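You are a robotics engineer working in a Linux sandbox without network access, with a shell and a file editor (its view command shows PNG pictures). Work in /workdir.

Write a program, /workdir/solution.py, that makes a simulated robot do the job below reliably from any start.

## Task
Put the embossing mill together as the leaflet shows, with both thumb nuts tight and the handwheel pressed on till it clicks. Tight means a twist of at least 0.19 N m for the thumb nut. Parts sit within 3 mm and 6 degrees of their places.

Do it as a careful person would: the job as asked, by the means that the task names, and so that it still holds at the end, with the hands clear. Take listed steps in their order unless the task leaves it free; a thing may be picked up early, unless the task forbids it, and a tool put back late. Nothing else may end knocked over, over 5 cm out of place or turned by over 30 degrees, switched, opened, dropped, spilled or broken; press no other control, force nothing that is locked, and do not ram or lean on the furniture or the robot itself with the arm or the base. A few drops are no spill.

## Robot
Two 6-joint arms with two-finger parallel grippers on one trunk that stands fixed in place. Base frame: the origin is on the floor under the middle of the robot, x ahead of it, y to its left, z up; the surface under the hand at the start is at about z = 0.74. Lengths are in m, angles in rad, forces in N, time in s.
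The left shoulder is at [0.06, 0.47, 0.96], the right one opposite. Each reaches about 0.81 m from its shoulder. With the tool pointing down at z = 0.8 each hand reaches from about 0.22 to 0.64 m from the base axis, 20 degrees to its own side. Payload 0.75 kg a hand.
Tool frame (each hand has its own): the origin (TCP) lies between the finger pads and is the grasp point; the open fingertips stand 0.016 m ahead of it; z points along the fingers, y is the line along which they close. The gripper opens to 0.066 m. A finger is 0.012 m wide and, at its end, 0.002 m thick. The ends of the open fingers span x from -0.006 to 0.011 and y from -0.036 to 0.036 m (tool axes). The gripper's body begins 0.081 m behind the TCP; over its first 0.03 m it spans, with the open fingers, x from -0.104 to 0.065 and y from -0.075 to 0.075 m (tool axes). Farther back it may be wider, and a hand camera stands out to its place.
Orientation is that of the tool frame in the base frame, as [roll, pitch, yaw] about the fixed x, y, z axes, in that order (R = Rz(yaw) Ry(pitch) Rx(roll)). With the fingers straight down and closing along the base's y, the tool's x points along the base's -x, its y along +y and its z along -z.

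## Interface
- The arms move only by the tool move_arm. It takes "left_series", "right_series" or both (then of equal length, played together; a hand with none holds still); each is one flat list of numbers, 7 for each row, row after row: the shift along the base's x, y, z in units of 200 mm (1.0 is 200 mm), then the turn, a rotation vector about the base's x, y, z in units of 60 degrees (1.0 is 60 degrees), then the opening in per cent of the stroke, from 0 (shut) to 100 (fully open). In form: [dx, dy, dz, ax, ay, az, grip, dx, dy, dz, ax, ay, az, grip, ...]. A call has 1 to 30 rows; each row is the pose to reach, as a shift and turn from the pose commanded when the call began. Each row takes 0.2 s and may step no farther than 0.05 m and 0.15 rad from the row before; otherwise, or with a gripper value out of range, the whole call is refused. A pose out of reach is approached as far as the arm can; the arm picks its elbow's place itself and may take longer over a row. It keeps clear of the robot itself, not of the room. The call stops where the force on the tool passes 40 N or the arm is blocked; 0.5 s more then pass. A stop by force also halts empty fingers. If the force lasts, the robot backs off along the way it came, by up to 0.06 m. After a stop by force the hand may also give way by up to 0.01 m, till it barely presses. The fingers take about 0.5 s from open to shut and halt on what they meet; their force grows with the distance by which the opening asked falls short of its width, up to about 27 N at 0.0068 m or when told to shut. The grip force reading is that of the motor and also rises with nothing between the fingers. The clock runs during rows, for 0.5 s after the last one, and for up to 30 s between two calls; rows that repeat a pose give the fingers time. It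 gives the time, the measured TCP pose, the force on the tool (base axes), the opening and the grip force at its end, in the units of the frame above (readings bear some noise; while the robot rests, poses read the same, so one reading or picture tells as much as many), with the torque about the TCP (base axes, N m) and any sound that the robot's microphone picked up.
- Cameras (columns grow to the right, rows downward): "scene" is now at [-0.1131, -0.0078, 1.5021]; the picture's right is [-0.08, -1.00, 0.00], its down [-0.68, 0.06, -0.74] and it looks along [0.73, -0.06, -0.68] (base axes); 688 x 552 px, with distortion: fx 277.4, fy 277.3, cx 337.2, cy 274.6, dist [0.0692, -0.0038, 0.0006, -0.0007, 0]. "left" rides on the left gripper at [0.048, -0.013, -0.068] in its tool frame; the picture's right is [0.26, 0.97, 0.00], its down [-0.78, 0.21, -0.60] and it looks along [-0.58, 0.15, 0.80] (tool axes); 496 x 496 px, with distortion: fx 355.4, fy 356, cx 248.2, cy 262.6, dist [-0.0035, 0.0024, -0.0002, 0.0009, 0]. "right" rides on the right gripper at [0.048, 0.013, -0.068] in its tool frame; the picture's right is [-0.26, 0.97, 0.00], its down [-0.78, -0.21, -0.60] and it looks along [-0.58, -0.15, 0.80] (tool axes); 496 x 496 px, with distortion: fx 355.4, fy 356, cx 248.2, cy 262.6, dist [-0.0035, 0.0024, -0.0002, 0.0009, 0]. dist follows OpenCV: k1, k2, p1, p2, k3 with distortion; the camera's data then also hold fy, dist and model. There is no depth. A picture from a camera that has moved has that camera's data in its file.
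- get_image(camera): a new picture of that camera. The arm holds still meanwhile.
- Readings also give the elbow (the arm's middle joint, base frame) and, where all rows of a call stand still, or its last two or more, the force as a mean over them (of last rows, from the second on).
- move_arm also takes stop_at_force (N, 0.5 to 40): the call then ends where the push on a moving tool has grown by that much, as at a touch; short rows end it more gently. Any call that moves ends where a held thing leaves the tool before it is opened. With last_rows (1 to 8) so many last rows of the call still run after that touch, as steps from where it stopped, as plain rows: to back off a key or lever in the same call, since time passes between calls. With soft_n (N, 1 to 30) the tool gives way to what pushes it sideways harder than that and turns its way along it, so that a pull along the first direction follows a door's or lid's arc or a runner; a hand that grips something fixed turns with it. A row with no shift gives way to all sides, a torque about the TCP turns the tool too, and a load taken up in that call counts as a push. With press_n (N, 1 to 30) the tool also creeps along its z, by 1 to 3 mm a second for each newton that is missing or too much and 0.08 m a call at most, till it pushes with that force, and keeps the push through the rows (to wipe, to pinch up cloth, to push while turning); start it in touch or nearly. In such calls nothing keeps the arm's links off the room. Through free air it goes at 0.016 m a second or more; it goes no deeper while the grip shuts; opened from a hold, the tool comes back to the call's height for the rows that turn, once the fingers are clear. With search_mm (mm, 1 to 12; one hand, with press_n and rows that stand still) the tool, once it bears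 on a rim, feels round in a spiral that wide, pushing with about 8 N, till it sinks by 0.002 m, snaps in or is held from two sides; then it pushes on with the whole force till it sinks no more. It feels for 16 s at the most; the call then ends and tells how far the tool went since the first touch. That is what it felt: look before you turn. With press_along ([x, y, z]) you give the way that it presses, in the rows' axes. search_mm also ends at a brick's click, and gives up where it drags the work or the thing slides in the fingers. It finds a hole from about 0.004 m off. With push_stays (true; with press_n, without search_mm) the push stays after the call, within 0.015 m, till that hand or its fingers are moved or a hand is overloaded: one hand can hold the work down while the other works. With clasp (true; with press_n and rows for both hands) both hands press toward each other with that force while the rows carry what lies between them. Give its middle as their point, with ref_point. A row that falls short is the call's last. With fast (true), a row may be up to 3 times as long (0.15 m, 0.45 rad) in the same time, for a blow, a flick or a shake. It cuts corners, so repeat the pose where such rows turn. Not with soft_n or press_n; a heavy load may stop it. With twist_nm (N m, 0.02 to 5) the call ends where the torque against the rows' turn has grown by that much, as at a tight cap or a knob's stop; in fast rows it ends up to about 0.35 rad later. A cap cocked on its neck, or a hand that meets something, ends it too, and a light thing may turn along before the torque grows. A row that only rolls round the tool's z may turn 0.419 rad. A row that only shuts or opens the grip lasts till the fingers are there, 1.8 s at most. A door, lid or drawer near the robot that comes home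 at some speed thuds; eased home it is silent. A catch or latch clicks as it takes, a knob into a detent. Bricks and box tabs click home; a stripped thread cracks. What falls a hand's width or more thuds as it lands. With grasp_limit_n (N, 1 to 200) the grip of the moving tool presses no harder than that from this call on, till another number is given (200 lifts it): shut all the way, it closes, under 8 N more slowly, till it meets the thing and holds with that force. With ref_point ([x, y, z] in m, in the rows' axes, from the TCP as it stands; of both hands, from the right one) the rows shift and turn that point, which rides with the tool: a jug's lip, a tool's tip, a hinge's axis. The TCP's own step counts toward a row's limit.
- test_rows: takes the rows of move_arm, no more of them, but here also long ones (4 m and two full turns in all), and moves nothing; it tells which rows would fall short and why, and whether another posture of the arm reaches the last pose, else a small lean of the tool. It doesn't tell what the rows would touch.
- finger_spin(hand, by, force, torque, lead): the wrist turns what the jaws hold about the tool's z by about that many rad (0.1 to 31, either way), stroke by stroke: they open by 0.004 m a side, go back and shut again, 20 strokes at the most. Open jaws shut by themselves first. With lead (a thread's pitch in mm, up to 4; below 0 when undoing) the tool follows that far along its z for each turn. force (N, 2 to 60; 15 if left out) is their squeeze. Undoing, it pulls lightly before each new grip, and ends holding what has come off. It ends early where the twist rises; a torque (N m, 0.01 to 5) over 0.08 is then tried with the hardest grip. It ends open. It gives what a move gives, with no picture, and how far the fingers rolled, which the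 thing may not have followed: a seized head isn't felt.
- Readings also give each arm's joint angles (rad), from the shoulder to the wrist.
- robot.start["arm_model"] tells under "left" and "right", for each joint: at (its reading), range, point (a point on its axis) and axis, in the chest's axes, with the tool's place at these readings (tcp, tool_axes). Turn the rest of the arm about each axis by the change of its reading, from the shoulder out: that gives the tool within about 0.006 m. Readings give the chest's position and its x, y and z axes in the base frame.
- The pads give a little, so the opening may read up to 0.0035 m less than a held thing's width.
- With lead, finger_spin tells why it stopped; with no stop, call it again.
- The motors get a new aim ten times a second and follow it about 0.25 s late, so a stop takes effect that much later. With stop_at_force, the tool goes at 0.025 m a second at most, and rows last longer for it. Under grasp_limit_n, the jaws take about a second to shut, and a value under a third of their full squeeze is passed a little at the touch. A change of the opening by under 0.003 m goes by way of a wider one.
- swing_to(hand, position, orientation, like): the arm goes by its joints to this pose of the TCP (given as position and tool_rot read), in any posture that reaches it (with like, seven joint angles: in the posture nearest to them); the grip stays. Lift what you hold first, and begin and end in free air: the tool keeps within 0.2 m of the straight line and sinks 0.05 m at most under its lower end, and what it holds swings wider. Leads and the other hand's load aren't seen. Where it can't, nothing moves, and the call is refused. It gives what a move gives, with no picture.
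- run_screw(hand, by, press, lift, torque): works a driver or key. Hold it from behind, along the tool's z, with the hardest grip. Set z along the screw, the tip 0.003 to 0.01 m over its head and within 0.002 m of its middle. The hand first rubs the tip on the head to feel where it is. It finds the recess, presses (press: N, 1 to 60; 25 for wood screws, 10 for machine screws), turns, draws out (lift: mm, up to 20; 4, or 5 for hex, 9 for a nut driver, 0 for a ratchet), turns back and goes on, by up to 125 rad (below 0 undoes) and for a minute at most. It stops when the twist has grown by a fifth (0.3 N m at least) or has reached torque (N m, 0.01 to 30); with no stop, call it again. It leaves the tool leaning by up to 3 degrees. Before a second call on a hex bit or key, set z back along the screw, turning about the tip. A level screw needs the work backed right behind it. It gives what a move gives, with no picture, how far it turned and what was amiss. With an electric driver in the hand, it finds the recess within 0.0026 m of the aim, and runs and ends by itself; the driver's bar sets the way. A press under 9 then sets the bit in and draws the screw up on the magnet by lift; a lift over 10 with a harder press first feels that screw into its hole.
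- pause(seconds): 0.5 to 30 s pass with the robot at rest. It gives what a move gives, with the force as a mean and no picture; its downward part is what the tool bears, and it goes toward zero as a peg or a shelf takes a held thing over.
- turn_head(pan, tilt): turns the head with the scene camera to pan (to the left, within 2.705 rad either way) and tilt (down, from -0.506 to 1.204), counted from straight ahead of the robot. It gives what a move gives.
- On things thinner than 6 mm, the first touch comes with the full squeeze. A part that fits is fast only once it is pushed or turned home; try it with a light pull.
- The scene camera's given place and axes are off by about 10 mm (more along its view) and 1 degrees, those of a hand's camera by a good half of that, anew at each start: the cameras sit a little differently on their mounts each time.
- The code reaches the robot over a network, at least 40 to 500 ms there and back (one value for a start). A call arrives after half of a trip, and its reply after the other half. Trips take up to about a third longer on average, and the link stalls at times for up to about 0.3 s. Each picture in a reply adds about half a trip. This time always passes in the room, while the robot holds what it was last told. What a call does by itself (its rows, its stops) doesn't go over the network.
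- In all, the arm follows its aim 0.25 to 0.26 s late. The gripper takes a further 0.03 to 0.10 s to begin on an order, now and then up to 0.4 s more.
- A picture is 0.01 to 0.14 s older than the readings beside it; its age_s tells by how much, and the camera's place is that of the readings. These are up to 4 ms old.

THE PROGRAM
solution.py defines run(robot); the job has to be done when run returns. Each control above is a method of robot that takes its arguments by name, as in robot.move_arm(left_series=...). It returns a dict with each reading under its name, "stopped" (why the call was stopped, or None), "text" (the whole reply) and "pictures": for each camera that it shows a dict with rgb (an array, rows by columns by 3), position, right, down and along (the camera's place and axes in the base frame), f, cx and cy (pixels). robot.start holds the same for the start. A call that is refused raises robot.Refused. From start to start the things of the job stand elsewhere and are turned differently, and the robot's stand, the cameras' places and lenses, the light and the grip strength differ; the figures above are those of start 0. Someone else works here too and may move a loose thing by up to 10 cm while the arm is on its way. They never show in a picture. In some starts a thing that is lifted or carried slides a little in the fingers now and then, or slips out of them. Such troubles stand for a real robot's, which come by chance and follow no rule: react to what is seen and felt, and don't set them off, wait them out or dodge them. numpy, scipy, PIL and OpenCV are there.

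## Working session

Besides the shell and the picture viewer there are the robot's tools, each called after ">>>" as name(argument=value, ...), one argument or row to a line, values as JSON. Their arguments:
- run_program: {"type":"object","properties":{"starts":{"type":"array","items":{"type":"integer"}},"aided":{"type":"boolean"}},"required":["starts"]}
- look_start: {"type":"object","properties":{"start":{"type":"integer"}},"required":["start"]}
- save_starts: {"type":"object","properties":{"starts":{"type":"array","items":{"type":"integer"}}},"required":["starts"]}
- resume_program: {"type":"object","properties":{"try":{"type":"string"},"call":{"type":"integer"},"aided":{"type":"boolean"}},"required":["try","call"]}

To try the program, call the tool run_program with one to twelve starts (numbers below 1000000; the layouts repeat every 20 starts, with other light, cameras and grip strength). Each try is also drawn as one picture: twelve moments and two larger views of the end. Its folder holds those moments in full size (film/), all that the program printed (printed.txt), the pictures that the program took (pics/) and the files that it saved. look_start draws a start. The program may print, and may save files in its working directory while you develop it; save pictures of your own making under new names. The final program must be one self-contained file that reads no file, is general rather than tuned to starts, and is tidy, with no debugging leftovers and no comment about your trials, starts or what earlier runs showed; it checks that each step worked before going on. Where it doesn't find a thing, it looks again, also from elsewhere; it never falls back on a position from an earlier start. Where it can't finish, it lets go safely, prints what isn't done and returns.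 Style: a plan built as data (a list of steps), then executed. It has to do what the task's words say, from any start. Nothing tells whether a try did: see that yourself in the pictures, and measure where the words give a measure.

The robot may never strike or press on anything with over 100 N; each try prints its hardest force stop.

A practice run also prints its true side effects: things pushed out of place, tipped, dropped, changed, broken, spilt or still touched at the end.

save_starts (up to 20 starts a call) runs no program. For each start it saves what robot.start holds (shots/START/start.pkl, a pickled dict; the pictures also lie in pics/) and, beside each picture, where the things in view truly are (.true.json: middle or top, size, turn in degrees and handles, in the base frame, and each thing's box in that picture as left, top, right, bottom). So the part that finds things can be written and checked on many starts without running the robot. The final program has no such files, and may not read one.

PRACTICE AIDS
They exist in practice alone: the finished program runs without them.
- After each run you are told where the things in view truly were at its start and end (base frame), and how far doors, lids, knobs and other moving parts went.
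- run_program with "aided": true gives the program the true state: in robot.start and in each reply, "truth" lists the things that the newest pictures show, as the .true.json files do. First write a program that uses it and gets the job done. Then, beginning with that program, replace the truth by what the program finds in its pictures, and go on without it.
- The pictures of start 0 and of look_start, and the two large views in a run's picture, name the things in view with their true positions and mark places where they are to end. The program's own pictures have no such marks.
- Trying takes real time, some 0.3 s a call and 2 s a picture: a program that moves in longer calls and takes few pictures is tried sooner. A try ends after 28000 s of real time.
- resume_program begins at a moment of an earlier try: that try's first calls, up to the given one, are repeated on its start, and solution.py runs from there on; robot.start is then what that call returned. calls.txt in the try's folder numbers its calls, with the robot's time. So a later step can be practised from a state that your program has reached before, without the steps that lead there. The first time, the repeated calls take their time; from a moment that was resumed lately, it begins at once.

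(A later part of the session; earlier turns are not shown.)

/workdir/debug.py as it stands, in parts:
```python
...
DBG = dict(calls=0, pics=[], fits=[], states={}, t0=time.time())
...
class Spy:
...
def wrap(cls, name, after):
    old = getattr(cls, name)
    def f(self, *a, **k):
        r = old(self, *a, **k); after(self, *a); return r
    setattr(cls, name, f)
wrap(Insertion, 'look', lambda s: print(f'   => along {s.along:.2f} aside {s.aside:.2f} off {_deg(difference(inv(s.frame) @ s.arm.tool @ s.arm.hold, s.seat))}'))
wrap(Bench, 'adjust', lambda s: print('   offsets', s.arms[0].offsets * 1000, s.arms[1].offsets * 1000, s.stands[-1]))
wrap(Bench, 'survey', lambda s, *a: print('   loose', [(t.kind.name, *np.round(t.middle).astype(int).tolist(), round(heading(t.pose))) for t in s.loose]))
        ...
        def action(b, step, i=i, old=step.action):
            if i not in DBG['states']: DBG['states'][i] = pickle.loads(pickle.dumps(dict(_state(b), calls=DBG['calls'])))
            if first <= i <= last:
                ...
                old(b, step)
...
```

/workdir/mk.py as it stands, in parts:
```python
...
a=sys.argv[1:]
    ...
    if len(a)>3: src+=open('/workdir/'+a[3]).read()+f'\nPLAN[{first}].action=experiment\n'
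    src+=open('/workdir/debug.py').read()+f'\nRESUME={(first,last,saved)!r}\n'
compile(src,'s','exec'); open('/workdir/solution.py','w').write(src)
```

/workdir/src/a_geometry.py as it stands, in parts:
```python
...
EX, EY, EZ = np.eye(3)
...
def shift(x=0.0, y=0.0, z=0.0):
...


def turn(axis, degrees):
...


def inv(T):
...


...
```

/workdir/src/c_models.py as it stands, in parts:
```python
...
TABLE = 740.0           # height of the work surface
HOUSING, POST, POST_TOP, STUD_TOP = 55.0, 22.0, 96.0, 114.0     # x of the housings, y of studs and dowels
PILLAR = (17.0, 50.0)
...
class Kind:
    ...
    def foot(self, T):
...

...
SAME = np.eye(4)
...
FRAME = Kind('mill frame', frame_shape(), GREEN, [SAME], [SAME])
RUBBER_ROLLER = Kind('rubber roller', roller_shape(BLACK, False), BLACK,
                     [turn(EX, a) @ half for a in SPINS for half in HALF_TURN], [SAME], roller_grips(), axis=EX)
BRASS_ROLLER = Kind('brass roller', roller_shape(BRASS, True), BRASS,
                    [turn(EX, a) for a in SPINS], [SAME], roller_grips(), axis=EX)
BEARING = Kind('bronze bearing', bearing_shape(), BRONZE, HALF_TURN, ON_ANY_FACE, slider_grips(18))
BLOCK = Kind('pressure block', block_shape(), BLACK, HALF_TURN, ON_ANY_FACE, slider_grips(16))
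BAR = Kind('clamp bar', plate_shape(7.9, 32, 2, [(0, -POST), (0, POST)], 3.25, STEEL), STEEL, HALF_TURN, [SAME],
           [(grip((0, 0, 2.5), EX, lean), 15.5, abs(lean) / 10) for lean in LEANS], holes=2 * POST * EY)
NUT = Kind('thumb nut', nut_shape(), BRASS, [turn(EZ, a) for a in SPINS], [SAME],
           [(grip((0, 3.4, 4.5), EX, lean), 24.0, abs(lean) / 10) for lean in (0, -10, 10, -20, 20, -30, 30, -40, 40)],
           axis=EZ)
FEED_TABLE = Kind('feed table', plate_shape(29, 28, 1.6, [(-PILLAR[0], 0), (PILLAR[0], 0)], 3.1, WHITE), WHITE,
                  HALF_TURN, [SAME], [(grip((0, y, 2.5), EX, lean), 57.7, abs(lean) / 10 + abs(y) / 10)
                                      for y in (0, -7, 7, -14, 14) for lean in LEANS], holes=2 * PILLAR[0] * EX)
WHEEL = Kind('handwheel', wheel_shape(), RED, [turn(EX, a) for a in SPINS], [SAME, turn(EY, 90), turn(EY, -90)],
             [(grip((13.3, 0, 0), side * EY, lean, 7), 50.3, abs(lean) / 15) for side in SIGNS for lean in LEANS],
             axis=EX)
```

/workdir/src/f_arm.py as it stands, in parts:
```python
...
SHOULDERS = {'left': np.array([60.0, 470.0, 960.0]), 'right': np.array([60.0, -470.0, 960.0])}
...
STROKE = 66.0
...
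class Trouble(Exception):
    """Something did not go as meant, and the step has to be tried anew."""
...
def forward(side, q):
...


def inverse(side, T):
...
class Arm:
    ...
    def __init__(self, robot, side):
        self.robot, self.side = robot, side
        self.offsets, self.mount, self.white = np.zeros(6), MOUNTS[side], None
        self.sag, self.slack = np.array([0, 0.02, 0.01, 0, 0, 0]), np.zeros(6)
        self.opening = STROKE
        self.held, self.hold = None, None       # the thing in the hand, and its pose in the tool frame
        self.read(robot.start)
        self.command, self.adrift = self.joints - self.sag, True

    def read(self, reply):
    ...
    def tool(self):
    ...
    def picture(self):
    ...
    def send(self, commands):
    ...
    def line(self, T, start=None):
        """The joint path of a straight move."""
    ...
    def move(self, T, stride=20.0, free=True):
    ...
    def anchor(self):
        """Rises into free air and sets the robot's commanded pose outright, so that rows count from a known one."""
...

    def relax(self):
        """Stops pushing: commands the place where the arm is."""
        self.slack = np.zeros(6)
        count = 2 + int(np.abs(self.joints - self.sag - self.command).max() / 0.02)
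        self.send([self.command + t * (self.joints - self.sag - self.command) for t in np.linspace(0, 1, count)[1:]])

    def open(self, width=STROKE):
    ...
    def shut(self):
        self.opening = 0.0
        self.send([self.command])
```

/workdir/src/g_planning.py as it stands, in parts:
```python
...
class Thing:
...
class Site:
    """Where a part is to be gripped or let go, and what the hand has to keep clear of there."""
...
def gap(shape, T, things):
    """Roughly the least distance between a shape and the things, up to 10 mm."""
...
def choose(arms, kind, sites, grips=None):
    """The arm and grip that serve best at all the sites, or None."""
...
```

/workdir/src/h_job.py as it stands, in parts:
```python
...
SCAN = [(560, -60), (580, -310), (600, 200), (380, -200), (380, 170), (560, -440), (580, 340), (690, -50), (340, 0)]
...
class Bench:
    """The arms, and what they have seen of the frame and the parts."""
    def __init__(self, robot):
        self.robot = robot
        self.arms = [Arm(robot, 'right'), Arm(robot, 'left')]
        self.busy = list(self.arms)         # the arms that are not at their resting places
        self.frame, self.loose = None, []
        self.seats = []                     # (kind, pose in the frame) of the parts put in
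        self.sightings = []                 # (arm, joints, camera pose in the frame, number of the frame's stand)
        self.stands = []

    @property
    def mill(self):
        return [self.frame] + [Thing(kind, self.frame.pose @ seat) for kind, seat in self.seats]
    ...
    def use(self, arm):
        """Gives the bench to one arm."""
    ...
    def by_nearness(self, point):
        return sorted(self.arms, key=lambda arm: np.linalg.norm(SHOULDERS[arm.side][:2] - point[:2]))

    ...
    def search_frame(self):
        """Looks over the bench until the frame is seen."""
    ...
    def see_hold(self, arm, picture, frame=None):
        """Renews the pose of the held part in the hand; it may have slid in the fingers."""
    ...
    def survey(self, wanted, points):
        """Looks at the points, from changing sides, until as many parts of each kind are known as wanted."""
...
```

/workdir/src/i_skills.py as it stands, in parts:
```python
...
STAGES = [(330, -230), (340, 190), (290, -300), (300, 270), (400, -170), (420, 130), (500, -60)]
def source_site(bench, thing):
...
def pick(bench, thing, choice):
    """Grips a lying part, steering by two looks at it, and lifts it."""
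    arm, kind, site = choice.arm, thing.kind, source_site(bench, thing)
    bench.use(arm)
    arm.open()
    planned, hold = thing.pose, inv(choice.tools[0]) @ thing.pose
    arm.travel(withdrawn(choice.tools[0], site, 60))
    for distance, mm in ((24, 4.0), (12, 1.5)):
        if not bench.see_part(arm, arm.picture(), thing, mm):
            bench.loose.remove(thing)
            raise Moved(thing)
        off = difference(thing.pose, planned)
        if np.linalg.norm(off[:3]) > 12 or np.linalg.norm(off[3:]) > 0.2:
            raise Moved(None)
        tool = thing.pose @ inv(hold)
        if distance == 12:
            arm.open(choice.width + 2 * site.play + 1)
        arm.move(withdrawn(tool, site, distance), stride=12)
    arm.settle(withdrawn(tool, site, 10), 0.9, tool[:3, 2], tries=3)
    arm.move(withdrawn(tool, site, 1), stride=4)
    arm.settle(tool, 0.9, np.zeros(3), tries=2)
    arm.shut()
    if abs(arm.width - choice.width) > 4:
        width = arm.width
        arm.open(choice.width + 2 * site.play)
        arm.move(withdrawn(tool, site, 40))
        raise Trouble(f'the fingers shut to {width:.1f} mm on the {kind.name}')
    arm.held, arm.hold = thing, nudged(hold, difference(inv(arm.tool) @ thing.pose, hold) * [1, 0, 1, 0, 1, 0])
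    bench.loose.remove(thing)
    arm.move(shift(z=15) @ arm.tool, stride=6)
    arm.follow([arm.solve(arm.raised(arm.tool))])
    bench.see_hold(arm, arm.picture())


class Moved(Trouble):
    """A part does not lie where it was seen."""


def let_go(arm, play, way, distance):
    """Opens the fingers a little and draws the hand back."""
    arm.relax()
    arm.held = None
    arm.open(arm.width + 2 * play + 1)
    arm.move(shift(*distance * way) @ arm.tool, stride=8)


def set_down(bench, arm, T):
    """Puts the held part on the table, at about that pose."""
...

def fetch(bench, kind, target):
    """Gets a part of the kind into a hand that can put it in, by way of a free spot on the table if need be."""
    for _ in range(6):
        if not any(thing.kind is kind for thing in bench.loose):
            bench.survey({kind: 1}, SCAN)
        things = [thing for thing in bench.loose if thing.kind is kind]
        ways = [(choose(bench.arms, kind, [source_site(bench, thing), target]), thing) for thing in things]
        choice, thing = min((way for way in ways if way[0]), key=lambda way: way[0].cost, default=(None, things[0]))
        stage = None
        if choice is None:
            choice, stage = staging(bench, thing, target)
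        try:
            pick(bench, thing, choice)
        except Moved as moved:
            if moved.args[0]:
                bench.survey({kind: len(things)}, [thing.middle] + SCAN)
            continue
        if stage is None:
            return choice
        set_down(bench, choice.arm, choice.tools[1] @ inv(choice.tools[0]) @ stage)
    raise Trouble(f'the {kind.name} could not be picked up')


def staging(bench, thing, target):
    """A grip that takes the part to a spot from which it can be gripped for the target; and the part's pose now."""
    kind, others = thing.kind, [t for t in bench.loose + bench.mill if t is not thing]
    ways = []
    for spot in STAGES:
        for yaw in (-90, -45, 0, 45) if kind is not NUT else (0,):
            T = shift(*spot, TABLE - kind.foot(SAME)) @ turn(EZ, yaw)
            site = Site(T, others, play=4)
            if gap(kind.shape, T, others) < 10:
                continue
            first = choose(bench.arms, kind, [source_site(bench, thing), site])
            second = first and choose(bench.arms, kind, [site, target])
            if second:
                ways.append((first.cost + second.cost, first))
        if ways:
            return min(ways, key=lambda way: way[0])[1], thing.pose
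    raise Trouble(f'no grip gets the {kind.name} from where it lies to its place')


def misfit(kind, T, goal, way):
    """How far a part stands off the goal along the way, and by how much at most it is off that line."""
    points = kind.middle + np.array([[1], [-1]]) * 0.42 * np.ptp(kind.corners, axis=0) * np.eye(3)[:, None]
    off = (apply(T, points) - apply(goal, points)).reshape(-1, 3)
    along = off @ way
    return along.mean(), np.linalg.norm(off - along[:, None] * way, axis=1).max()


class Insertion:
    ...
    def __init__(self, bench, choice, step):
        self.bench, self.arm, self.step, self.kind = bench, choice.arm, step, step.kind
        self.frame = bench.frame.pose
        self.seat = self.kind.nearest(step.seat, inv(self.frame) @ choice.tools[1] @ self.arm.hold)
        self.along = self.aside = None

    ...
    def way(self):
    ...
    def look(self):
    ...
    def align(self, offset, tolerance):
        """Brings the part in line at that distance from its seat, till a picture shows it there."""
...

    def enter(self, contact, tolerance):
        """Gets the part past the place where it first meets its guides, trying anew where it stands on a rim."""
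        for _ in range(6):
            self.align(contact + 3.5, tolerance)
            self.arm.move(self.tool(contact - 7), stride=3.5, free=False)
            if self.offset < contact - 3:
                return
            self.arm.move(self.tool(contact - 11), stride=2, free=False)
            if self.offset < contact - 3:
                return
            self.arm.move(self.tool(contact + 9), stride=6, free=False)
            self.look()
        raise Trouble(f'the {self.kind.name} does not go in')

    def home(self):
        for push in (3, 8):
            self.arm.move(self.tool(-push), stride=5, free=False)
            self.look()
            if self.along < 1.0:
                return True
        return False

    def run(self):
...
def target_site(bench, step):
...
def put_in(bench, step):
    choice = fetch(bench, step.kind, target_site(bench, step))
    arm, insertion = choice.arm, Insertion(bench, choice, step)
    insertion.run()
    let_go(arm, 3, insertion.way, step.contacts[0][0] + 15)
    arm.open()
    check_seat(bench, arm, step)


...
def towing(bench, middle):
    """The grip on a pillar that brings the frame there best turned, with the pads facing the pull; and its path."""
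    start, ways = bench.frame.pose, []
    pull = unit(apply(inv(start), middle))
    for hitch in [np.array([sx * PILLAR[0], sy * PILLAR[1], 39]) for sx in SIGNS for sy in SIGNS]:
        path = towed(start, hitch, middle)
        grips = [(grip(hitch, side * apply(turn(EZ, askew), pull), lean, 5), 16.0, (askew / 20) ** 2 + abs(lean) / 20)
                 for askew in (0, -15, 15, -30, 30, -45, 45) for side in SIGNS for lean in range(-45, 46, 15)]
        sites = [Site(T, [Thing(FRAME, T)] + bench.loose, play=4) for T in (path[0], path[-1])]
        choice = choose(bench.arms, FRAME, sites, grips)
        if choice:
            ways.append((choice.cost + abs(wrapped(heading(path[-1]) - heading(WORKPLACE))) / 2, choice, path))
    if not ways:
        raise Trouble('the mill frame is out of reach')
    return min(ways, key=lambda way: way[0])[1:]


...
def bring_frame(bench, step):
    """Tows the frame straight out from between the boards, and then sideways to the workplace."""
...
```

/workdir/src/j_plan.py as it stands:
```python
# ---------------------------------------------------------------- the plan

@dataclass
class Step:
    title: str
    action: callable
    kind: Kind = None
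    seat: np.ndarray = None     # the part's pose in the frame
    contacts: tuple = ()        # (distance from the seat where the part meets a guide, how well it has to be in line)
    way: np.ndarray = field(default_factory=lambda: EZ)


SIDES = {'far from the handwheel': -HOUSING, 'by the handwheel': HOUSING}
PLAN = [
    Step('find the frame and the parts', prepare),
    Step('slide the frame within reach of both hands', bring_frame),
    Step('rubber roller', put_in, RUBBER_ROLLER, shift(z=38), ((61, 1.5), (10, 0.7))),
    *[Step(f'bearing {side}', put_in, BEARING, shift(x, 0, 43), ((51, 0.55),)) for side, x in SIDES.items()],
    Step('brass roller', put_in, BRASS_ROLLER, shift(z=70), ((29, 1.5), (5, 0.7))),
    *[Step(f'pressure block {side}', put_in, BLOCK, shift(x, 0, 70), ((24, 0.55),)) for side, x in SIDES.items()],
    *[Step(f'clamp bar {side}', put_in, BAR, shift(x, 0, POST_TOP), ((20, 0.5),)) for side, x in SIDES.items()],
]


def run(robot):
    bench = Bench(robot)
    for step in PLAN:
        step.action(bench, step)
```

```bash
cd /workdir; python3 - <<'EOF'
def sub(f,a,b,n=1):
    s=open(f).read(); assert s.count(a)>=1,(f,a); open(f,'w').write(s.replace(a,b) if n==0 else s.replace(a,b,n))
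def between(f,a,b,new):
    s=open(f).read(); i=s.index(a); j=s.index(b,i) if b else len(s); open(f,'w').write(s[:i]+new+s[j:])
f='src/f_arm.py'
sub(f,'''    def relax(self):''','''    def push(self, vector):
        """Shifts the command, whether the tool can follow or not."""
        self.send([inverse(self.side, shift(*vector) @ forward(self.side, self.command))])

    def relax(self):''')
f='src/h_job.py'
sub(f,"""        return sorted(self.arms, key=lambda arm: np.linalg.norm(SHOULDERS[arm.side][:2] - point[:2]))""",
"""        return sorted(self.arms, key=lambda arm: (bool(arm.held), np.linalg.norm(SHOULDERS[arm.side][:2] - point[:2])))""")
sub(f,"""        self.stands = []

""","""        self.stands = []
        self.hints = []                     # places near which a lost part is looked for first

""")
f='src/i_skills.py'
between(f,'def fetch(','def staging(','''def put_aside(bench, arm):
    """Frees a hand by setting its part down on a free spot."""
    kind = arm.held.kind
    for site in free_sites(bench, arm.held, SAME):
        choice = choose([arm], kind, [site], [(inv(arm.hold), arm.width, 0)])
        if choice:
            return set_down(bench, arm, choice.tools[0] @ arm.hold)
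    raise Trouble(f'there is no room to set the {kind.name} down')


def fetch(bench, step):
    """Gets the step's part into a hand that can put it in, by way of a free spot on the table if need be."""
    kind = step.kind
    for arm in bench.arms:
        if arm.held:
            choice = choose([arm], kind, [target_site(bench, step)], [(inv(arm.hold), arm.width, 0)])
            if choice:
                bench.use(arm)
                return choice
            put_aside(bench, arm)
    if not choose(bench.arms, kind, [target_site(bench, step)]):
        bring_frame(bench, step)
    target = target_site(bench, step)
    for _ in range(6):
        if not any(thing.kind is kind for thing in bench.loose):
            bench.survey({kind: 1}, bench.hints + SCAN)
        things = [thing for thing in bench.loose if thing.kind is kind]
        ways = [(choose(bench.arms, kind, [source_site(bench, thing), target]), thing) for thing in things]
        choice, thing = min((way for way in ways if way[0]), key=lambda way: way[0].cost, default=(None, things[0]))
        direct, lying = choice is not None, thing.pose
        choice = choice or staging(bench, thing, target)
        if not pick(bench, thing, choice):
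            if thing not in bench.loose:
                bench.survey({kind: len(things)}, [thing.middle] + SCAN)
        elif direct:
            return choice
        else:
            set_down(bench, choice.arm, choice.tools[1] @ inv(choice.tools[0]) @ lying)
    raise Trouble(f'the {kind.name} could not be picked up')


def free_sites(bench, thing, rest):
    """Places on the table where there is room for a part."""
    kind, others = thing.kind, [t for t in bench.loose + bench.mill if t is not thing]
    for spot in STAGES:
        for yaw in (-90, -45, 0, 45) if kind is not NUT else (0,):
            T = shift(*spot, TABLE - kind.foot(rest)) @ turn(EZ, yaw) @ rest
            if gap(kind.shape, T, others) >= 10:
                yield Site(T, others, play=4)


''')
between(f,'def staging(','def misfit(','''def staging(bench, thing, target):
    """A grip that takes the part to a spot from which it can be gripped for the target."""
    kind, ways = thing.kind, []
    for site in free_sites(bench, thing, SAME):
        if ways and np.linalg.norm((site.pose - ways[0][2].pose)[:2, 3]) > 1:
            break
        first = choose(bench.arms, kind, [source_site(bench, thing), site])
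        second = first and choose(bench.arms, kind, [site, target])
        if second:
            ways.append((first.cost + second.cost, first, site))
    if not ways:
        raise Trouble(f'no grip gets the {kind.name} from where it lies to its place')
    return min(ways, key=lambda way: way[0])[1]


''')
sub(f,'''    """Grips a lying part, steering by two looks at it, and lifts it."""''','''    """Grips a lying part, steering by two looks at it, and lifts it; False if it does not lie as planned."""''')
sub(f,"            raise Moved(thing)\n","            return False\n")
sub(f,"            raise Moved(None)\n","            return False\n")
between(f,"    bench.see_hold(arm, arm.picture())\n\n\nclass Moved","def let_go","    bench.see_hold(arm, arm.picture())\n    return True\n\n\n")
sub(f,"choice.tools[1] @ self.arm.hold","choice.tools[-1] @ self.arm.hold")
between(f,'    def enter(','    def home(','''    def sink(self, depth):
        """Advances the part till it is that far from its seat; while it stands on a rim, it is slid toward its line."""
        self.arm.move(self.tool(depth - 3), stride=3.5, free=False)
        pressed, before = 0, np.inf
        while self.offset > depth and pressed < 7:
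            pressed = pressed + 1 if before - self.offset < 0.4 else 0
            before = self.offset
            aside = (self.frame @ self.seat - self.arm.tool @ self.arm.hold)[:3, 3]
            aside -= self.way * (aside @ self.way)
            self.arm.push(np.clip(1.5 * aside, -1.5, 1.5) - self.way * (1.5 if pressed < 3 else 0.3))
        return self.offset <= depth

    def enter(self, contact, tolerance):
        """Gets the part past the place where it first meets its guides."""
        for _ in range(5):
            self.align(contact + 3.5, tolerance)
            if self.sink(contact - 3):
                return
            self.arm.move(self.tool(contact + 9), stride=6, free=False)
            self.look()
        raise Trouble(f'the {self.kind.name} does not go in')

''')
sub(f,"choice = fetch(bench, step.kind, target_site(bench, step))","choice = fetch(bench, step)")
sub(f,"sites = [Site(T, [Thing(FRAME, T)] + bench.loose, play=4) for T in (path[0], path[-1])]",
"""sites = [Site(T, [Thing(kind, T @ seat) for kind, seat in [(FRAME, SAME)] + bench.seats] + bench.loose, play=4)
                 for T in (path[0], path[-1])]""")
open('src/j_plan.py','w').write('''# ---------------------------------------------------------------- the plan

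@dataclass
class Step:
    title: str
    action: callable
    kind: Kind = None
    seat: np.ndarray = None     # the part's pose in the frame
    contacts: tuple = ()        # (distance from the seat where the part meets a guide, how well it has to be in line)
    way: np.ndarray = field(default_factory=lambda: EZ)


SIDES = {'far from the handwheel': -HOUSING, 'by the handwheel': HOUSING}
PLAN = [
    Step('find the frame and the parts', prepare),
    Step('slide the frame within reach of both hands', bring_frame),
    Step('rubber roller', put_in, RUBBER_ROLLER, shift(z=40), ((61, 1.5), (10, 0.8))),
    *[Step(f'bearing {side}', put_in, BEARING, shift(x, 0, 45), ((51, 0.7),)) for side, x in SIDES.items()],
    Step('brass roller', put_in, BRASS_ROLLER, shift(z=72), ((29, 1.5), (5, 0.8))),
    *[Step(f'pressure block {side}', put_in, BLOCK, shift(x, 0, 72), ((24, 0.7),)) for side, x in SIDES.items()],
    *[Step(f'clamp bar {side}', put_in, BAR, shift(x, 0, POST_TOP), ((18, 0.6),)) for side, x in SIDES.items()],
    *[Step(f'thumb nut {side}', put_in, NUT, shift(x, POST, 104), ((10, 0.6),)) for side, x in SIDES.items()],
    *[Step(f'feed table {side}', put_in, FEED_TABLE, shift(0, y, 48), ((6, 0.7),))
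      for side, y in (('by the studs', PILLAR[1]), ('by the dowels', -PILLAR[1]))],
    Step('handwheel', put_in, WHEEL, shift(68, 0, 72), ((16, 0.7),), EX),
]
ATTEMPTS = 5


def recover(bench):
    """After a trouble: gets the hand clear, notes whether it still holds its part, and looks at the frame anew."""
    for arm in bench.busy:
        if arm.held and arm.width < arm.gripped - 4:
            bench.hints.insert(0, arm.tool[:2, 3])
            arm.held = None
        if not arm.held and arm.opening == 0:
            arm.open(arm.width + 8)
        arm.anchor()
        if not arm.held:
            arm.open()
    if bench.frame:
        bench.search_frame()


def carry_out(bench, step):
    for attempt in range(ATTEMPTS):
        try:
            if attempt:
                recover(bench)
            step.action(bench, step)
            return True
        except (Trouble, bench.robot.Refused) as trouble:
            print(f'{step.title}: {trouble}')
    return False


def run(robot):
    bench, steps = Bench(robot), list(PLAN)
    while steps and carry_out(bench, steps[0]):
        steps.pop(0)
    if steps:
        print('Not done:', '; '.join(step.title for step in steps))
''')
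f='src/f_arm.py'
sub(f,"""        self.opening = 0.0
        self.send([self.command])
""","""        self.opening = 0.0
        self.send([self.command])
        self.gripped = self.width
""")
sub(f,"        self.opening = STROKE\n","        self.opening = self.gripped = STROKE    # the opening asked for, and the one at which the fingers last shut\n")
f='debug.py'
sub(f,"wrap(Bench, 'adjust'","wrap(Arm, 'push', lambda s, v: print(f'      push {v} c{DBG[\"calls\"]} tool {s.tool[:3,3]} F {s.reply[s.side + \"_contact_force\"]}'))\nwrap(Bench, 'adjust'")
EOF
grep -n "^SCAN" src/h_job.py; python3 mk.py 9
```

```text
4:SCAN = [(560, -60), (580, -310), (600, 200), (380, -200), (380, 170), (560, -440), (580, 340), (690, -50), (340, 0)]
```

>>> run_program(
  starts=[0,3],
)

```text
start 0: the program ran to its end; ended at 747 s after 432 calls; force stops 0; side effects: em bar is still touched; picture: runs/019_start0/film.png
truly, at the start (base frame, m): mill frame middle [0.528, -0.072, 0.797], turned -82.0 degrees; rubber roller middle [0.676, 0.172, 0.764], turned -180.0 degrees; brass roller middle [0.606, 0.161, 0.764], turned -180.0 degrees; bronze bearing middle [0.495, -0.225, 0.762], turned -90.0 degrees; pressure block middle [0.495, -0.34, 0.76], turned -90.0 degrees; clamp bar middle [0.58, -0.23, 0.758], turned -90.0 degrees; feed table middle [0.509, 0.226, 0.758], turned -90.0 degrees; bronze bearing middle [0.495, -0.282, 0.762], turned -90.0 degrees; pressure block middle [0.495, -0.397, 0.76], turned -90.0 degrees; clamp bar middle [0.58, -0.285, 0.758], turned -90.0 degrees; feed table middle [0.509, 0.116, 0.758], turned -90.0 degrees; thumb nut middle [0.665, -0.232, 0.755], turned 90.0 degrees; thumb nut middle [0.665, -0.294, 0.755],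 turned 90.0 degrees; handwheel middle [0.619, -0.381, 0.774], turned 0.0 degrees; bearing board middle [0.58, -0.31, 0.749], turned -90.0 degrees; roller board middle [0.584, 0.171, 0.747], turned -90.0 degrees
truly, at the end (base frame, m): mill frame middle [0.334, -0.027, 0.797], turned -58.0 degrees; rubber roller middle [0.334, -0.026, 0.78], turned -148.0 degrees; brass roller middle [0.339, -0.035, 0.812], turned -148.0 degrees; bronze bearing middle [0.305, 0.02, 0.799], turned -58.0 degrees; pressure block middle [0.363, -0.073, 0.824], turned -58.0 degrees; clamp bar middle [0.58, -0.23, 0.758], turned -90.0 degrees; feed table middle [0.506, 0.227, 0.758], turned -90.0 degrees; bronze bearing middle [0.363, -0.074, 0.799], turned -58.0 degrees; pressure block middle [0.305, 0.02, 0.824], turned 122.0 degrees; clamp bar middle [0.285, -0.332, 0.963], turned -60.0 degrees; feed table middle [0.506, 0.117, 0.758], turned -90.0 degrees; thumb nut middle [0.665, -0.232, 0.755], turned 90.0 degrees; thumb nut middle [0.665, -0.294, 0.755], turned 90.0 degrees; handwheel middle [0.619, -0.381, 0.774], turned 0.0 degrees; bearing board middle [0.58, -0.31, 0.749], turned -90.0 degrees
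eft call 417 tool [ 250.45   18.11 1028.71] w 65.9
    fit mill frame 0.53 n1071 d[ 0.57  0.27  2.25  0.11  0.02 -0.18] sd[0.31 0.27 0.59 0.17 0.17 0.14]
   offsets [  9.34   4.08   3.7  -49.18  12.42  17.17] [  2.82  -5.59  18.89 -22.51 -17.61 -20.59] [333.01 -28.35 -58.17]
=== step 8 clamp bar far from the handwheel: call 417, 767 s real, 91 s cpu
clamp bar far from the handwheel: there is no room to set the clamp bar down
      mv contact l c418 err [-0.24  0.71 -0.59  0.13  0.05  0.  ] F [-2.7, 5.8, -3.7] w 65.9
      mv l c421 err [-0.92 -1.63  3.82 -0.26 -0.04 -0.06] F [0.0, -0.8, 1.7] w 65.9
  P93 left call 422 tool [ 251.86   15.3  1031.2 ] w 65.9
    fit mill frame 0.52 n1093 d[0.37 0.03 1.78 0.03 0.02 0.13] sd[0.31 0.26 0.6  0.17 0.16 0.14]
   offsets [  9.3    3.78   4.14 -49.19  12.3   17.23] [  2.71  -5.82  20.27 -22.63 -19.06 -20.29] [333.01 -28.46 -58.16]
=== step 8 clamp bar far from the handwheel: call 422, 776 s real, 92 s cpu
clamp bar far from the handwheel: there is no room to set the clamp bar down
      mv contact l c423 err [ 0.8   0.06 -3.76  0.39  0.17  0.09] F [-2.9, 7.1, -3.4] w 65.9
      mv l c426 err [ 0.1   0.05 -2.8   0.18  0.17  0.06] F [4.1, -8.8, 1.6] w 65.9
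  P94 left call 427 tool [ 252.88   16.88 1024.58] w 65.9
    fit mill frame 0.53 n1055 d[0.16 0.27 1.33 0.04 0.05 0.14] sd[0.31 0.26 0.58 0.17 0.16 0.14]
   offsets [  9.25   3.61   4.39 -49.2   12.23  17.17] [  2.59  -5.99  21.31 -22.63 -20.18 -20.16] [333.02 -28.51 -58.16]
=== step 8 clamp bar far from the handwheel: call 427, 782 s real, 93 s cpu
clamp bar far from the handwheel: there is no room to set the clamp bar down
      mv contact l c428 err [-0.34  0.7  -3.69  0.02  0.01 -0.01] F [-2.4, 6.1, -3.5] w 65.9
      mv l c431 err [ 0.26  0.32 -2.65  0.2   0.05  0.05] F [4.2, -9.0, 2.5] w 65.9
  P95 left call 432 tool [ 253.05   17.1  1024.73] w 65.9
    fit mill frame 0.54 n1049 d[ 0.7   0.4   1.06  0.05 -0.03  0.15] sd[0.3  0.26 0.58 0.17 0.16 0.14]
   offsets [  9.18   3.5    4.56 -49.22  12.18  17.32] [  2.61  -5.99  21.81 -22.84 -20.83 -19.65] [333.06 -28.58 -58.16]
=== step 8 clamp bar far from the handwheel: call 432, 788 s real, 94 s cpu
clamp bar far from the handwheel: there is no room to set the clamp bar down
Not done: clamp bar far from the handwheel; clamp bar by the handwheel; thumb nut far from the handwheel; thumb nut by the handwheel; feed table by the studs; feed table by the dowels; handwheel
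END 432 calls, 96 pictures, 788 s real, 94 s cpu

start 3: the program ran to its end; ended at 639 s after 425 calls; force stops 0; side effects: none; picture: runs/019_start3/film.png
truly, at the start (base frame, m): mill frame middle [0.584, -0.071, 0.797], turned -80.0 degrees; rubber roller middle [0.672, 0.2, 0.764], turned 180.0 degrees; brass roller middle [0.602, 0.19, 0.764], turned 180.0 degrees; bronze bearing middle [0.502, -0.224, 0.762], turned -90.0 degrees; pressure block middle [0.502, -0.339, 0.76], turned -90.0 degrees; clamp bar middle [0.587, -0.229, 0.758], turned -90.0 degrees; feed table middle [0.505, 0.255, 0.758], turned -90.0 degrees; bronze bearing middle [0.502, -0.281, 0.762], turned -90.0 degrees; pressure block middle [0.502, -0.396, 0.76], turned -90.0 degrees; clamp bar middle [0.587, -0.284, 0.758], turned -90.0 degrees; feed table middle [0.505, 0.145, 0.758], turned -90.0 degrees; thumb nut middle [0.672, -0.231, 0.755], turned 90.0 degrees; thumb nut middle [0.672, -0.293, 0.755], turned 90.0 degrees; handwheel middle [0.626, -0.38, 0.774], turned 0.0 degrees; roller board middle [0.58, 0.2, 0.747], turned -90.0 degrees; bearing board middle [0.587, -0.309, 0.749], turned -90.0 degrees
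truly, at the end (base frame, m): mill frame middle [0.322, -0.024, 0.797], turned -62.0 degrees; rubber roller middle [0.322, -0.024, 0.78], turned -152.0 degrees; bronze bearing middle [0.502, -0.224, 0.762], turned -90.0 degrees; pressure block middle [0.502, -0.339, 0.76], turned -90.0 degrees; clamp bar middle [0.587, -0.229, 0.758], turned -90.0 degrees; feed table middle [0.502, 0.255, 0.758], turned -90.0 degrees; bronze bearing middle [0.502, -0.281, 0.762], turned -90.0 degrees; pressure block middle [0.502, -0.396, 0.76], turned -90.0 degrees; clamp bar middle [0.587, -0.284, 0.758], turned -90.0 degrees; feed table middle [0.503, 0.145, 0.758], turned -90.0 degrees; thumb nut middle [0.672, -0.231, 0.755], turned 90.0 degrees; thumb nut middle [0.672, -0.293, 0.755], turned 90.0 degrees; handwheel middle [0.626, -0.38, 0.774], turned 0.0 degrees; roller board middle [0.578, 0.201, 0.747], turned -90.0 degrees; bearing board middle [0.587, -0.309, 0.749], turned -90.0 degrees
0.03  0.26  0.3   0.15] F [1.0, -1.2, -4.4] w 30.9
  P97 left call 418 tool [331.71 -17.99 807.74] w 30.9
    fit mill frame 0.54 n342 d[ 0.12  0.59  0.09  0.18 -0.29  0.22] sd[0.21 0.16 0.16 0.14 0.19 0.12]
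    fit rubber roller 0.76 n184 d[-0.02 -0.01 -0.03  0.02  0.02 -0.01] sd[0.12 0.06 0.17 0.58 1.04 0.17]
    fit rubber roller 0.76 n184 d[-0.03 -0.01 -0.03  0.03  0.03 -0.02] sd[0.13 0.07 0.19 0.58 1.05 0.18]
   => along 12.55 aside 1.38 off [-0.93 -0.85 12.55 -0.37  0.38 -0.18]
      mv contact l c419 err [ 2.26 -2.21  3.76 -0.59 -0.45 -0.18] F [-0.7, 1.2, -0.1] w 30.9
      push [-1.49  1.5  -1.51] c420 tool [334.39 -20.44 800.75] F [2.4, -2.9, 3.4]
      mv contact l c421 err [ 1.78 -2.26  8.23 -0.92 -0.56 -0.57] F [-2.1, 3.1, 5.1] w 30.9
  P98 left call 422 tool [334.6  -20.57 800.43] w 30.9
    fit mill frame 0.58 n365 d[ 0.81 -0.   -0.79 -0.2  -0.32 -0.21] sd[0.18 0.14 0.26 0.14 0.16 0.1 ]
    fit rubber roller 0.68 n177 d[-0.22 -0.11 -0.33 -1.23 -0.53  0.07] sd[0.14 0.08 0.19 0.59 1.05 0.21]
    fit rubber roller 0.69 n178 d[-0.16 -0.13 -0.25 -1.44 -0.67  0.26] sd[0.16 0.08 0.23 0.59 1.05 0.21]
   => along 5.81 aside 3.35 off [ 2.93 -0.23  5.81  0.21 -2.07 -0.28]
      mv contact l c423 err [ 1.2  -3.32 12.99 -1.1  -0.46 -0.9 ] F [-9.2, 13.8, 9.8] w 30.9
  P99 left call 424 tool [335.   -21.69 799.68] w 30.9
    fit mill frame 0.57 n384 d[ 0.25 -0.82 -0.43 -0.23 -0.27  0.01] sd[0.18 0.12 0.27 0.12 0.17 0.1 ]
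    fit rubber roller 0.64 n182 d[-0.06 -0.07 -0.11 -1.57 -0.74  0.29] sd[0.15 0.08 0.2  0.59 1.05 0.23]
    fit rubber roller 0.68 n183 d[ 0.05 -0.08  0.04 -1.92 -0.96  0.6 ] sd[0.15 0.08 0.21 0.59 1.04 0.22]
   => along 4.57 aside 3.91 off [ 3.28 -0.32  4.57 -0.07 -2.93 -0.61]
   reply move_arm ['stopped in row 4 (left hand): the held thing left the tool; the commanded pose is now the measured one'] stopped in row 4 (left hand): the held thing left the tool; the commanded pose is now the measured one
rubber roller: the left arm was stopped: stopped in row 4 (left hand): the held thing left the tool; the commanded pose is now the measured one
Not done: rubber roller; bearing far from the handwheel; bearing by the handwheel; brass roller; pressure block far from the handwheel; pressure block by the handwheel; clamp bar far from the handwheel; clamp bar by the handwheel; thumb nut far from the handwheel; thumb nut by the handwheel; feed table by the studs; feed table by the dowels; handwheel
END 425 calls, 100 pictures, 747 s real, 97 s cpu
```

```bash
cd /workdir; cat > lg.sh <<'EOF'
#!/bin/bash
# lg.sh RUN [from-regex] : compact log
f=$(ls -d runs/$1* | head -1)/printed.txt
grep -vE '^      mv|^    fit|^  P[0-9]|offsets|^      push' $f | cut -c1-${2:-170}
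EOF
chmod +x lg.sh; ./lg.sh 019_start0 | head -90
```

```text
=== step 0 find the frame and the parts: call 0, 0 s real, 1 s cpu
   mount [ 3.52  3.78  2.13  0.02 -0.01 -0.03] [223.3  205.77 183.48]
   mount [-1.13 -6.22 -4.42  0.04  0.1  -0.07] [166.83 161.77 152.21]
   loose [('bronze bearing', 495, -230, 759, 89), ('bronze bearing', 496, -287, 757, 90), ('pressure block', 495, -403, 756, 90), ('pressure block', 495, -345, 758, 89), 
=== step 1 slide the frame within reach of both hands: call 39, 93 s real, 20 s cpu
   shut 16.2 27.3
   shut 16.400000000000002 26.4
=== step 2 rubber roller: call 95, 212 s real, 32 s cpu
 pick rubber roller at [677.07 169.83 763.61] by left cost 10.2 grip [-6.39  0.   10.71] leans [33, 25]
   shut 30.700000000000003 26.7
   => along 86.59 aside 1.77 off [ 1.58  0.05 86.59 -0.63 -0.77  0.51]
   => along 63.94 aside 1.46 off [ 0.03  1.16 63.94  0.04 -0.38  0.32]
   => along 13.72 aside 1.34 off [ 0.82  1.01 13.72  0.22  0.04  0.02]
   => along 12.78 aside 0.42 off [ 0.08  0.26 12.78 -0.04  0.11  0.16]
   => along 4.03 aside 1.31 off [ 0.46 -0.38  4.03  0.18 -3.61 -0.38]
   => along 3.48 aside 1.18 off [ 0.52 -0.38  3.48  0.51 -2.8  -0.16]
   => along 13.66 aside 0.49 off [ 0.13 -0.38 13.66 -0.19 -0.59 -0.09]
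   => along 0.72 aside 0.40 off [-0.04 -0.17  0.72  0.2  -0.36 -0.24]
rubber roller: -0.2 mm along, 0.6 mm aside, score 0.62
=== step 3 bearing far from the handwheel: call 142, 300 s real, 43 s cpu
 pick bronze bearing at [ 495.35 -230.25  758.64] by right cost 0.5 grip [  0.  -14.7  34. ] leans [0, 0]
   shut 19.900000000000002 27.0
   => along 73.60 aside 2.37 off [-1.28 -1.71 73.6   0.36 -0.41 -0.23]
   => along 52.25 aside 0.79 off [-0.06 -0.73 52.25  0.   -0.14  0.36]
   => along 3.55 aside 0.55 off [-0.49  0.28  3.55 -0.07  0.36 -0.07]
   => along 0.34 aside 0.61 off [-0.45  0.43  0.34  0.12  0.23 -0.07]
bearing far from the handwheel: -0.3 mm along, 0.5 mm aside, score 0.63
=== step 4 bearing by the handwheel: call 176, 368 s real, 49 s cpu
 pick bronze bearing at [ 495.54 -287.37  757.27] by right cost 0.5 grip [  0.  -14.7  34. ] leans [0, 0]
   shut 20.0 26.9
   => along 71.68 aside 3.04 off [-1.9   2.4  71.69  0.62  0.26  0.88]
   => along 54.90 aside 0.36 off [ 0.27 -0.24 54.9  -0.21 -0.03 -0.13]
   => along -0.00 aside 0.86 off [-0.41  0.77 -0.    0.33  0.4   0.26]
bearing by the handwheel: -0.4 mm along, 0.5 mm aside, score 0.56
=== step 5 brass roller: call 207, 409 s real, 54 s cpu
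 pick brass roller at [608.08 169.29 762.32] by left cost 1.1 grip [ 3.4  0.  12. ] leans [20, 10]
   shut 31.3 27.0
   => along 55.78 aside 1.79 off [ 1.62 -0.37 55.78  0.03 -0.65 -0.28]
   => along 33.80 aside 1.30 off [ 1.25 -0.08 33.8  -0.11  0.2   0.12]
   => along 10.35 aside 0.54 off [ 0.17  0.46 10.35 -0.12  0.31 -0.03]
   => along 0.95 aside 0.37 off [-0.1   0.27  0.95 -0.19  0.36  0.08]
brass roller: 0.7 mm along, 0.7 mm aside, score 0.67
=== step 6 pressure block far from the handwheel: call 244, 478 s real, 61 s cpu
 pick pressure block at [ 494.81 -403.    756.26] by right cost 4.2 grip [  0.  -14.7  32. ] leans [0, 0]
   shut 19.400000000000002 27.0
   => along 44.59 aside 2.88 off [-2.62 -1.1  44.59 -0.56 -0.22  0.18]
   => along 26.61 aside 0.09 off [-0.01 -0.02 26.61 -0.17  0.26 -0.19]
   => along 0.59 aside 0.42 off [-0.18  0.39  0.59  0.02  0.25 -0.11]
pressure block far from the handwheel: 0.5 mm along, 0.3 mm aside, score 0.64
=== step 7 pressure block by the handwheel: call 279, 546 s real, 66 s cpu
 pick pressure block at [ 494.54 -345.29  758.41] by right cost 4.7 grip [  0.   -17.43  31.17] leans [10, 10]
   shut 19.599999999999998 27.0
   => along 43.92 aside 3.08 off [-2.93  0.19 43.92  0.21 -0.3   0.38]
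   => along 27.51 aside 0.94 off [-0.62  0.48 27.51 -0.12 -0.41 -0.31]
   => along 27.61 aside 0.16 off [ 0.05  0.07 27.61 -0.08  0.08  0.3 ]
   => along 0.88 aside 0.26 off [-0.14  0.23  0.88  0.1   0.16  0.01]
pressure block by the handwheel: -0.4 mm along, 0.3 mm aside, score 0.58
=== step 8 clamp bar far from the handwheel: call 319, 609 s real, 72 s cpu
 pick clamp bar at [ 581.46 -290.65  752.84] by right cost 2.8 grip [ 0.  -3.4 18.5] leans [0, 0]
   shut 15.0 26.8
   => along 36.02 aside 2.12 off [-0.82 -1.83 36.02  0.29 -0.41 -0.36]
   => along 22.10 aside 1.34 off [-0.88 -1.03 22.1  -0.5   0.32 -0.04]
   => along 22.72 aside 0.36 off [-0.21  0.06 22.72 -0.21  0.   -0.31]
   => along 2.24 aside 0.48 off [-0.29  0.34  2.24  0.47  0.39  0.23]
   => along 1.74 aside 0.59 off [-0.47  0.28  1.74  0.06  0.29 -0.17]
   => along 22.36 aside 0.73 off [ 0.58  0.25 22.36 -0.16  0.04 -0.22]
   => along 3.98 aside 0.40 off [-0.26  0.15  3.99  3.73  0.31 -0.1 ]
   => along 2.67 aside 0.36 off [ 0.1   0.34  2.67  0.34  0.39 -0.1 ]
   => along 19.94 aside 1.02 off [ 0.68 -0.7  19.94 -0.49 -0.35 -0.25]
   => along 20.31 aside 0.46 off [ 0.37  0.24 20.31 -0.28 -0.32  0.07]
   => along 3.33 aside 0.57 off [ 0.43  0.22  3.33  0.37  0.64 -0.14]
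   => along 2.26 aside 0.46 off [-0.15  0.39  2.26  0.6  -0.25 -0.26]
   => along 21.26 aside 0.35 off [ 0.17  0.27 21.26 -0.2  -0.16 -0.1 ]
   => along 2.44 aside 0.41 off [-0.08  0.38  2.44 -0.02 -0.03  0.11]
   => along 2.09 aside 0.35 off [-0.12  0.34  2.09  0.32  0.16  0.04]
   => along 21.72 aside 0.39 off [ 0.08  0.34 21.72 -0.03 -0.02  0.24]
clamp bar far from the handwheel: the clamp bar sticks 21.7 mm short of its seat
=== step 8 clamp bar far from the handwheel: call 417, 767 s real, 91 s cpu
clamp bar far from the handwheel: there is no room to set the clamp bar down
=== step 8 clamp bar far from the handwheel: call 422, 776 s real, 92 s cpu
clamp bar far from the handwheel: there is no room to set the clamp bar down
=== step 8 clamp bar far from the handwheel: call 427, 782 s real, 93 s cpu
clamp bar far from the handwheel: there is no room to set the clamp bar down
=== step 8 clamp bar far from the handwheel: call 432, 788 s real, 94 s cpu
clamp bar far from the handwheel: there is no room to set the clamp bar down
Not done: clamp bar far from the handwheel; clamp bar by the handwheel; thumb nut far from the handwheel; thumb nut by the handwheel; feed table by the studs; feed table 
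END 432 calls, 96 pictures, 788 s real, 94 s cpu
```

```bash
cd /workdir; ./lg.sh 019_start3 | head -90
```

```text
=== step 0 find the frame and the parts: call 0, 0 s real, 1 s cpu
   mount [ 2.87 -0.49  8.5  -0.07  0.16  0.44] [197.78 193.08 175.92]
   mount [-0.72 -2.93 -3.56  0.13 -0.28 -0.11] [184.95 172.87 153.26]
   loose [('bronze bearing', 509, -229, 761, 89), ('bronze bearing', 508, -286, 760, 89), ('pressure block', 507, -344, 759, 89), ('pressure block', 507, -401, 758, 89), 
=== step 1 slide the frame within reach of both hands: call 39, 86 s real, 19 s cpu
   shut 16.0 33.2
   shut 16.2 33.2
=== step 2 rubber roller: call 95, 203 s real, 30 s cpu
 pick rubber roller at [684.67 189.72 765.38] by left cost 8.1 grip [-3.4  0.  12. ] leans [30, 10]
   shut 31.0 32.8
   => along 88.01 aside 1.15 off [-0.29 -0.95 88.01 -0.32 -1.14  0.17]
   => along 63.88 aside 0.68 off [ 0.3  -0.5  63.88 -0.17  0.28  0.12]
   => along 13.50 aside 0.94 off [ 0.55 -0.37 13.5   0.22 -0.42 -0.43]
   => along 6.88 aside 2.60 off [ 2.35 -0.19  6.88 -0.52 -1.26  0.24]
   => along 4.81 aside 3.23 off [ 2.62  0.12  4.81  0.29 -3.41 -0.05]
   => along 12.31 aside 0.64 off [-0.49 -0.31 12.31 -0.02 -0.39  0.02]
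   => along 5.84 aside 0.37 off [ 0.24 -0.15  5.84 -0.09 -0.54  0.09]
   => along 3.78 aside 0.64 off [ 0.18 -0.13  3.78  0.15 -2.68  0.13]
   => along 12.94 aside 1.17 off [-1.09 -0.23 12.94  0.16 -0.14  0.16]
   => along 14.08 aside 2.62 off [-2.51  0.42 14.08  0.2   0.27  0.14]
   => along 12.75 aside 0.46 off [-0.01 -0.4  12.75  0.11 -0.34 -0.06]
rubber roller: the left arm cannot reach that far
=== step 2 rubber roller: call 160, 320 s real, 43 s cpu
   => along 77.39 aside 3.07 off [ 1.84  1.9  77.39  0.42 -0.06 -0.59]
   => along 65.89 aside 0.45 off [-0.17 -0.29 65.89  0.2  -0.16 -0.14]
   => along 9.82 aside 2.40 off [ 1.61 -1.39  9.82 -0.3  -0.19  0.41]
   => along 12.07 aside 0.49 off [-0.06  0.23 12.07 -0.12 -0.06 -0.28]
   => along 5.23 aside 1.85 off [-1.27  0.23  5.23 -0.26  2.87  0.37]
   => along 1.09 aside 1.10 off [ 0.97  0.37  1.09 -0.23 -0.43 -0.03]
   => along 12.80 aside 0.90 off [ 0.44  0.52 12.8  -0.03 -0.22 -0.29]
   => along 1.40 aside 1.01 off [ 0.95  0.23  1.4   0.1  -0.11  0.1 ]
   => along 1.14 aside 1.07 off [ 0.97  0.29  1.14 -0.12 -0.4   0.06]
   => along 11.81 aside 1.99 off [-1.26 -1.43 11.81 -0.34  0.32 -0.11]
   => along 13.22 aside 0.56 off [ 0.28  0.29 13.22  0.07  0.14 -0.21]
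   => along 1.06 aside 1.09 off [ 0.68  0.62  1.06 -0.24 -0.37  0.25]
   => along 1.06 aside 1.31 off [ 0.98  0.6   1.06 -0.37 -0.44  0.29]
   => along 14.14 aside 0.89 off [ 0.76  0.23 14.14 -0.69 -0.12  0.25]
   => along 1.13 aside 1.04 off [ 0.9   0.33  1.13  0.26 -0.33 -0.12]
   => along 1.09 aside 1.11 off [ 0.97  0.31  1.09  0.07 -0.41 -0.08]
   => along 13.96 aside 2.12 off [ 1.91  0.69 13.96 -0.15 -0.39 -0.2 ]
   => along 11.99 aside 0.13 off [-0.05  0.07 11.99  0.06 -0.11 -0.05]
rubber roller: the rubber roller sticks 12.0 mm short of its seat
=== step 2 rubber roller: call 239, 453 s real, 59 s cpu
   => along 78.14 aside 2.45 off [-0.05 -1.36 78.14  0.12  0.33 -1.16]
   => along 64.44 aside 0.86 off [ 0.82 -0.16 64.44 -0.07  0.02 -0.11]
   => along 14.81 aside 1.26 off [ 1.22  0.21 14.81 -0.38 -0.16  0.03]
   => along 13.36 aside 0.43 off [ 0.28 -0.23 13.36  0.11  0.02 -0.1 ]
   => along 1.62 aside 1.17 off [0.98 0.54 1.62 0.09 0.13 0.1 ]
   => along 1.12 aside 1.19 off [ 0.99  0.58  1.12 -0.63 -0.39  0.09]
   => along 13.37 aside 0.77 off [ 0.67  0.14 13.37  0.08 -0.29 -0.25]
   => along 1.28 aside 1.11 off [ 0.97  0.47  1.28  0.06 -0.17 -0.  ]
   => along 1.11 aside 1.16 off [ 1.    0.51  1.11 -0.52 -0.43  0.07]
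   => along 15.55 aside 2.60 off [ 2.39  0.69 15.55 -0.02 -0.37 -0.34]
   => along 13.05 aside 0.55 off [ 0.51 -0.13 13.05 -0.04  0.08 -0.06]
   => along 1.23 aside 0.47 off [ 0.19  0.23  1.23  0.08 -0.26  0.21]
   => along 1.14 aside 0.76 off [ 0.66  0.16  1.14 -0.07 -0.39  0.18]
   => along 13.23 aside 1.10 off [ 1.    0.3  13.23 -0.17 -0.29 -0.06]
   => along 13.45 aside 0.44 off [ 0.21  0.28 13.45 -0.05  0.09 -0.11]
   => along 1.24 aside 1.09 off [ 0.9   0.53  1.24  0.02 -0.26  0.05]
   => along 1.12 aside 1.17 off [ 1.    0.49  1.12 -0.04 -0.4   0.04]
   => along 10.94 aside 0.50 off [-0.32  0.24 10.94 -0.42 -0.14  0.15]
rubber roller: the rubber roller sticks 10.9 mm short of its seat
=== step 2 rubber roller: call 323, 596 s real, 75 s cpu
   => along 78.60 aside 2.77 off [ 2.57  0.22 78.6   0.36 -0.71 -0.46]
   => along 64.46 aside 0.56 off [-0.06  0.5  64.46 -0.01 -0.19 -0.06]
   => along 13.70 aside 1.14 off [ 0.51 -0.78 13.7  -0.37  0.04 -0.25]
   => along 14.35 aside 1.20 off [ 0.9   0.66 14.35  0.29 -0.09 -0.15]
   => along 1.26 aside 0.53 off [ 0.41  0.26  1.26 -0.29 -0.2  -0.07]
   => along 1.06 aside 0.70 off [ 0.61  0.24  1.06 -0.44 -0.4  -0.03]
   => along 12.94 aside 0.25 off [-0.13 -0.16 12.94 -0.16 -0.01 -0.06]
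   => along 1.06 aside 0.57 off [ 0.35  0.31  1.06 -0.17 -0.34 -0.16]
   => along 1.13 aside 1.19 off [ 1.08  0.3   1.13 -0.29 -0.37 -0.11]
   => along 14.06 aside 0.38 off [ 0.11 -0.33 14.06 -0.27  0.19  0.01]
   => along 1.11 aside 0.67 off [ 0.54  0.3   1.11 -0.24 -0.42 -0.04]
   => along 1.11 aside 1.12 off [ 1.05  0.25  1.11 -0.32 -0.29  0.  ]
   => along 13.17 aside 0.62 off [ 0.37 -0.38 13.17 -0.45 -0.26 -0.04]
   => along 1.25 aside 1.23 off [ 1.12  0.33  1.25  0.35 -0.2   0.09]
   => along 1.07 aside 1.28 off [ 1.12  0.45  1.07  0.05 -0.42  0.  ]
   => along 12.62 aside 0.42 off [-0.06 -0.32 12.62 -0.35  0.07 -0.11]
rubber roller: the rubber roller sticks 12.6 mm short of its seat
=== step 2 rubber roller: call 393, 702 s real, 91 s cpu
   => along 76.05 aside 2.40 off [ 2.01 -0.77 76.05  0.35 -0.16 -0.59]
   => along 64.62 aside 1.32 off [ 0.43 -0.99 64.62 -0.23 -0.25 -0.28]
   => along 13.30 aside 1.38 off [ 1.3   0.01 13.3  -0.19 -0.35  0.19]
   => along 9.59 aside 1.15 off [-0.54  0.75  9.59 -0.18  0.18  0.29]
   => along 12.55 aside 1.38 off [-0.93 -0.85 12.55 -0.37  0.38 -0.18]
   => along 5.81 aside 3.35 off [ 2.93 -0.23  5.81  0.21 -2.07 -0.28]
   => along 4.57 aside 3.91 off [ 3.28 -0.32  4.57 -0.07 -2.93 -0.61]
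   reply move_arm ['stopped in row 4 (left hand): the held thing left the tool; the commanded pose is now the measured one'] stopped in row 4 (left hand): the held thing 
rubber roller: the left arm was stopped: stopped in row 4 (left hand): the held thing left the tool; the commanded pose is now the measured one
```

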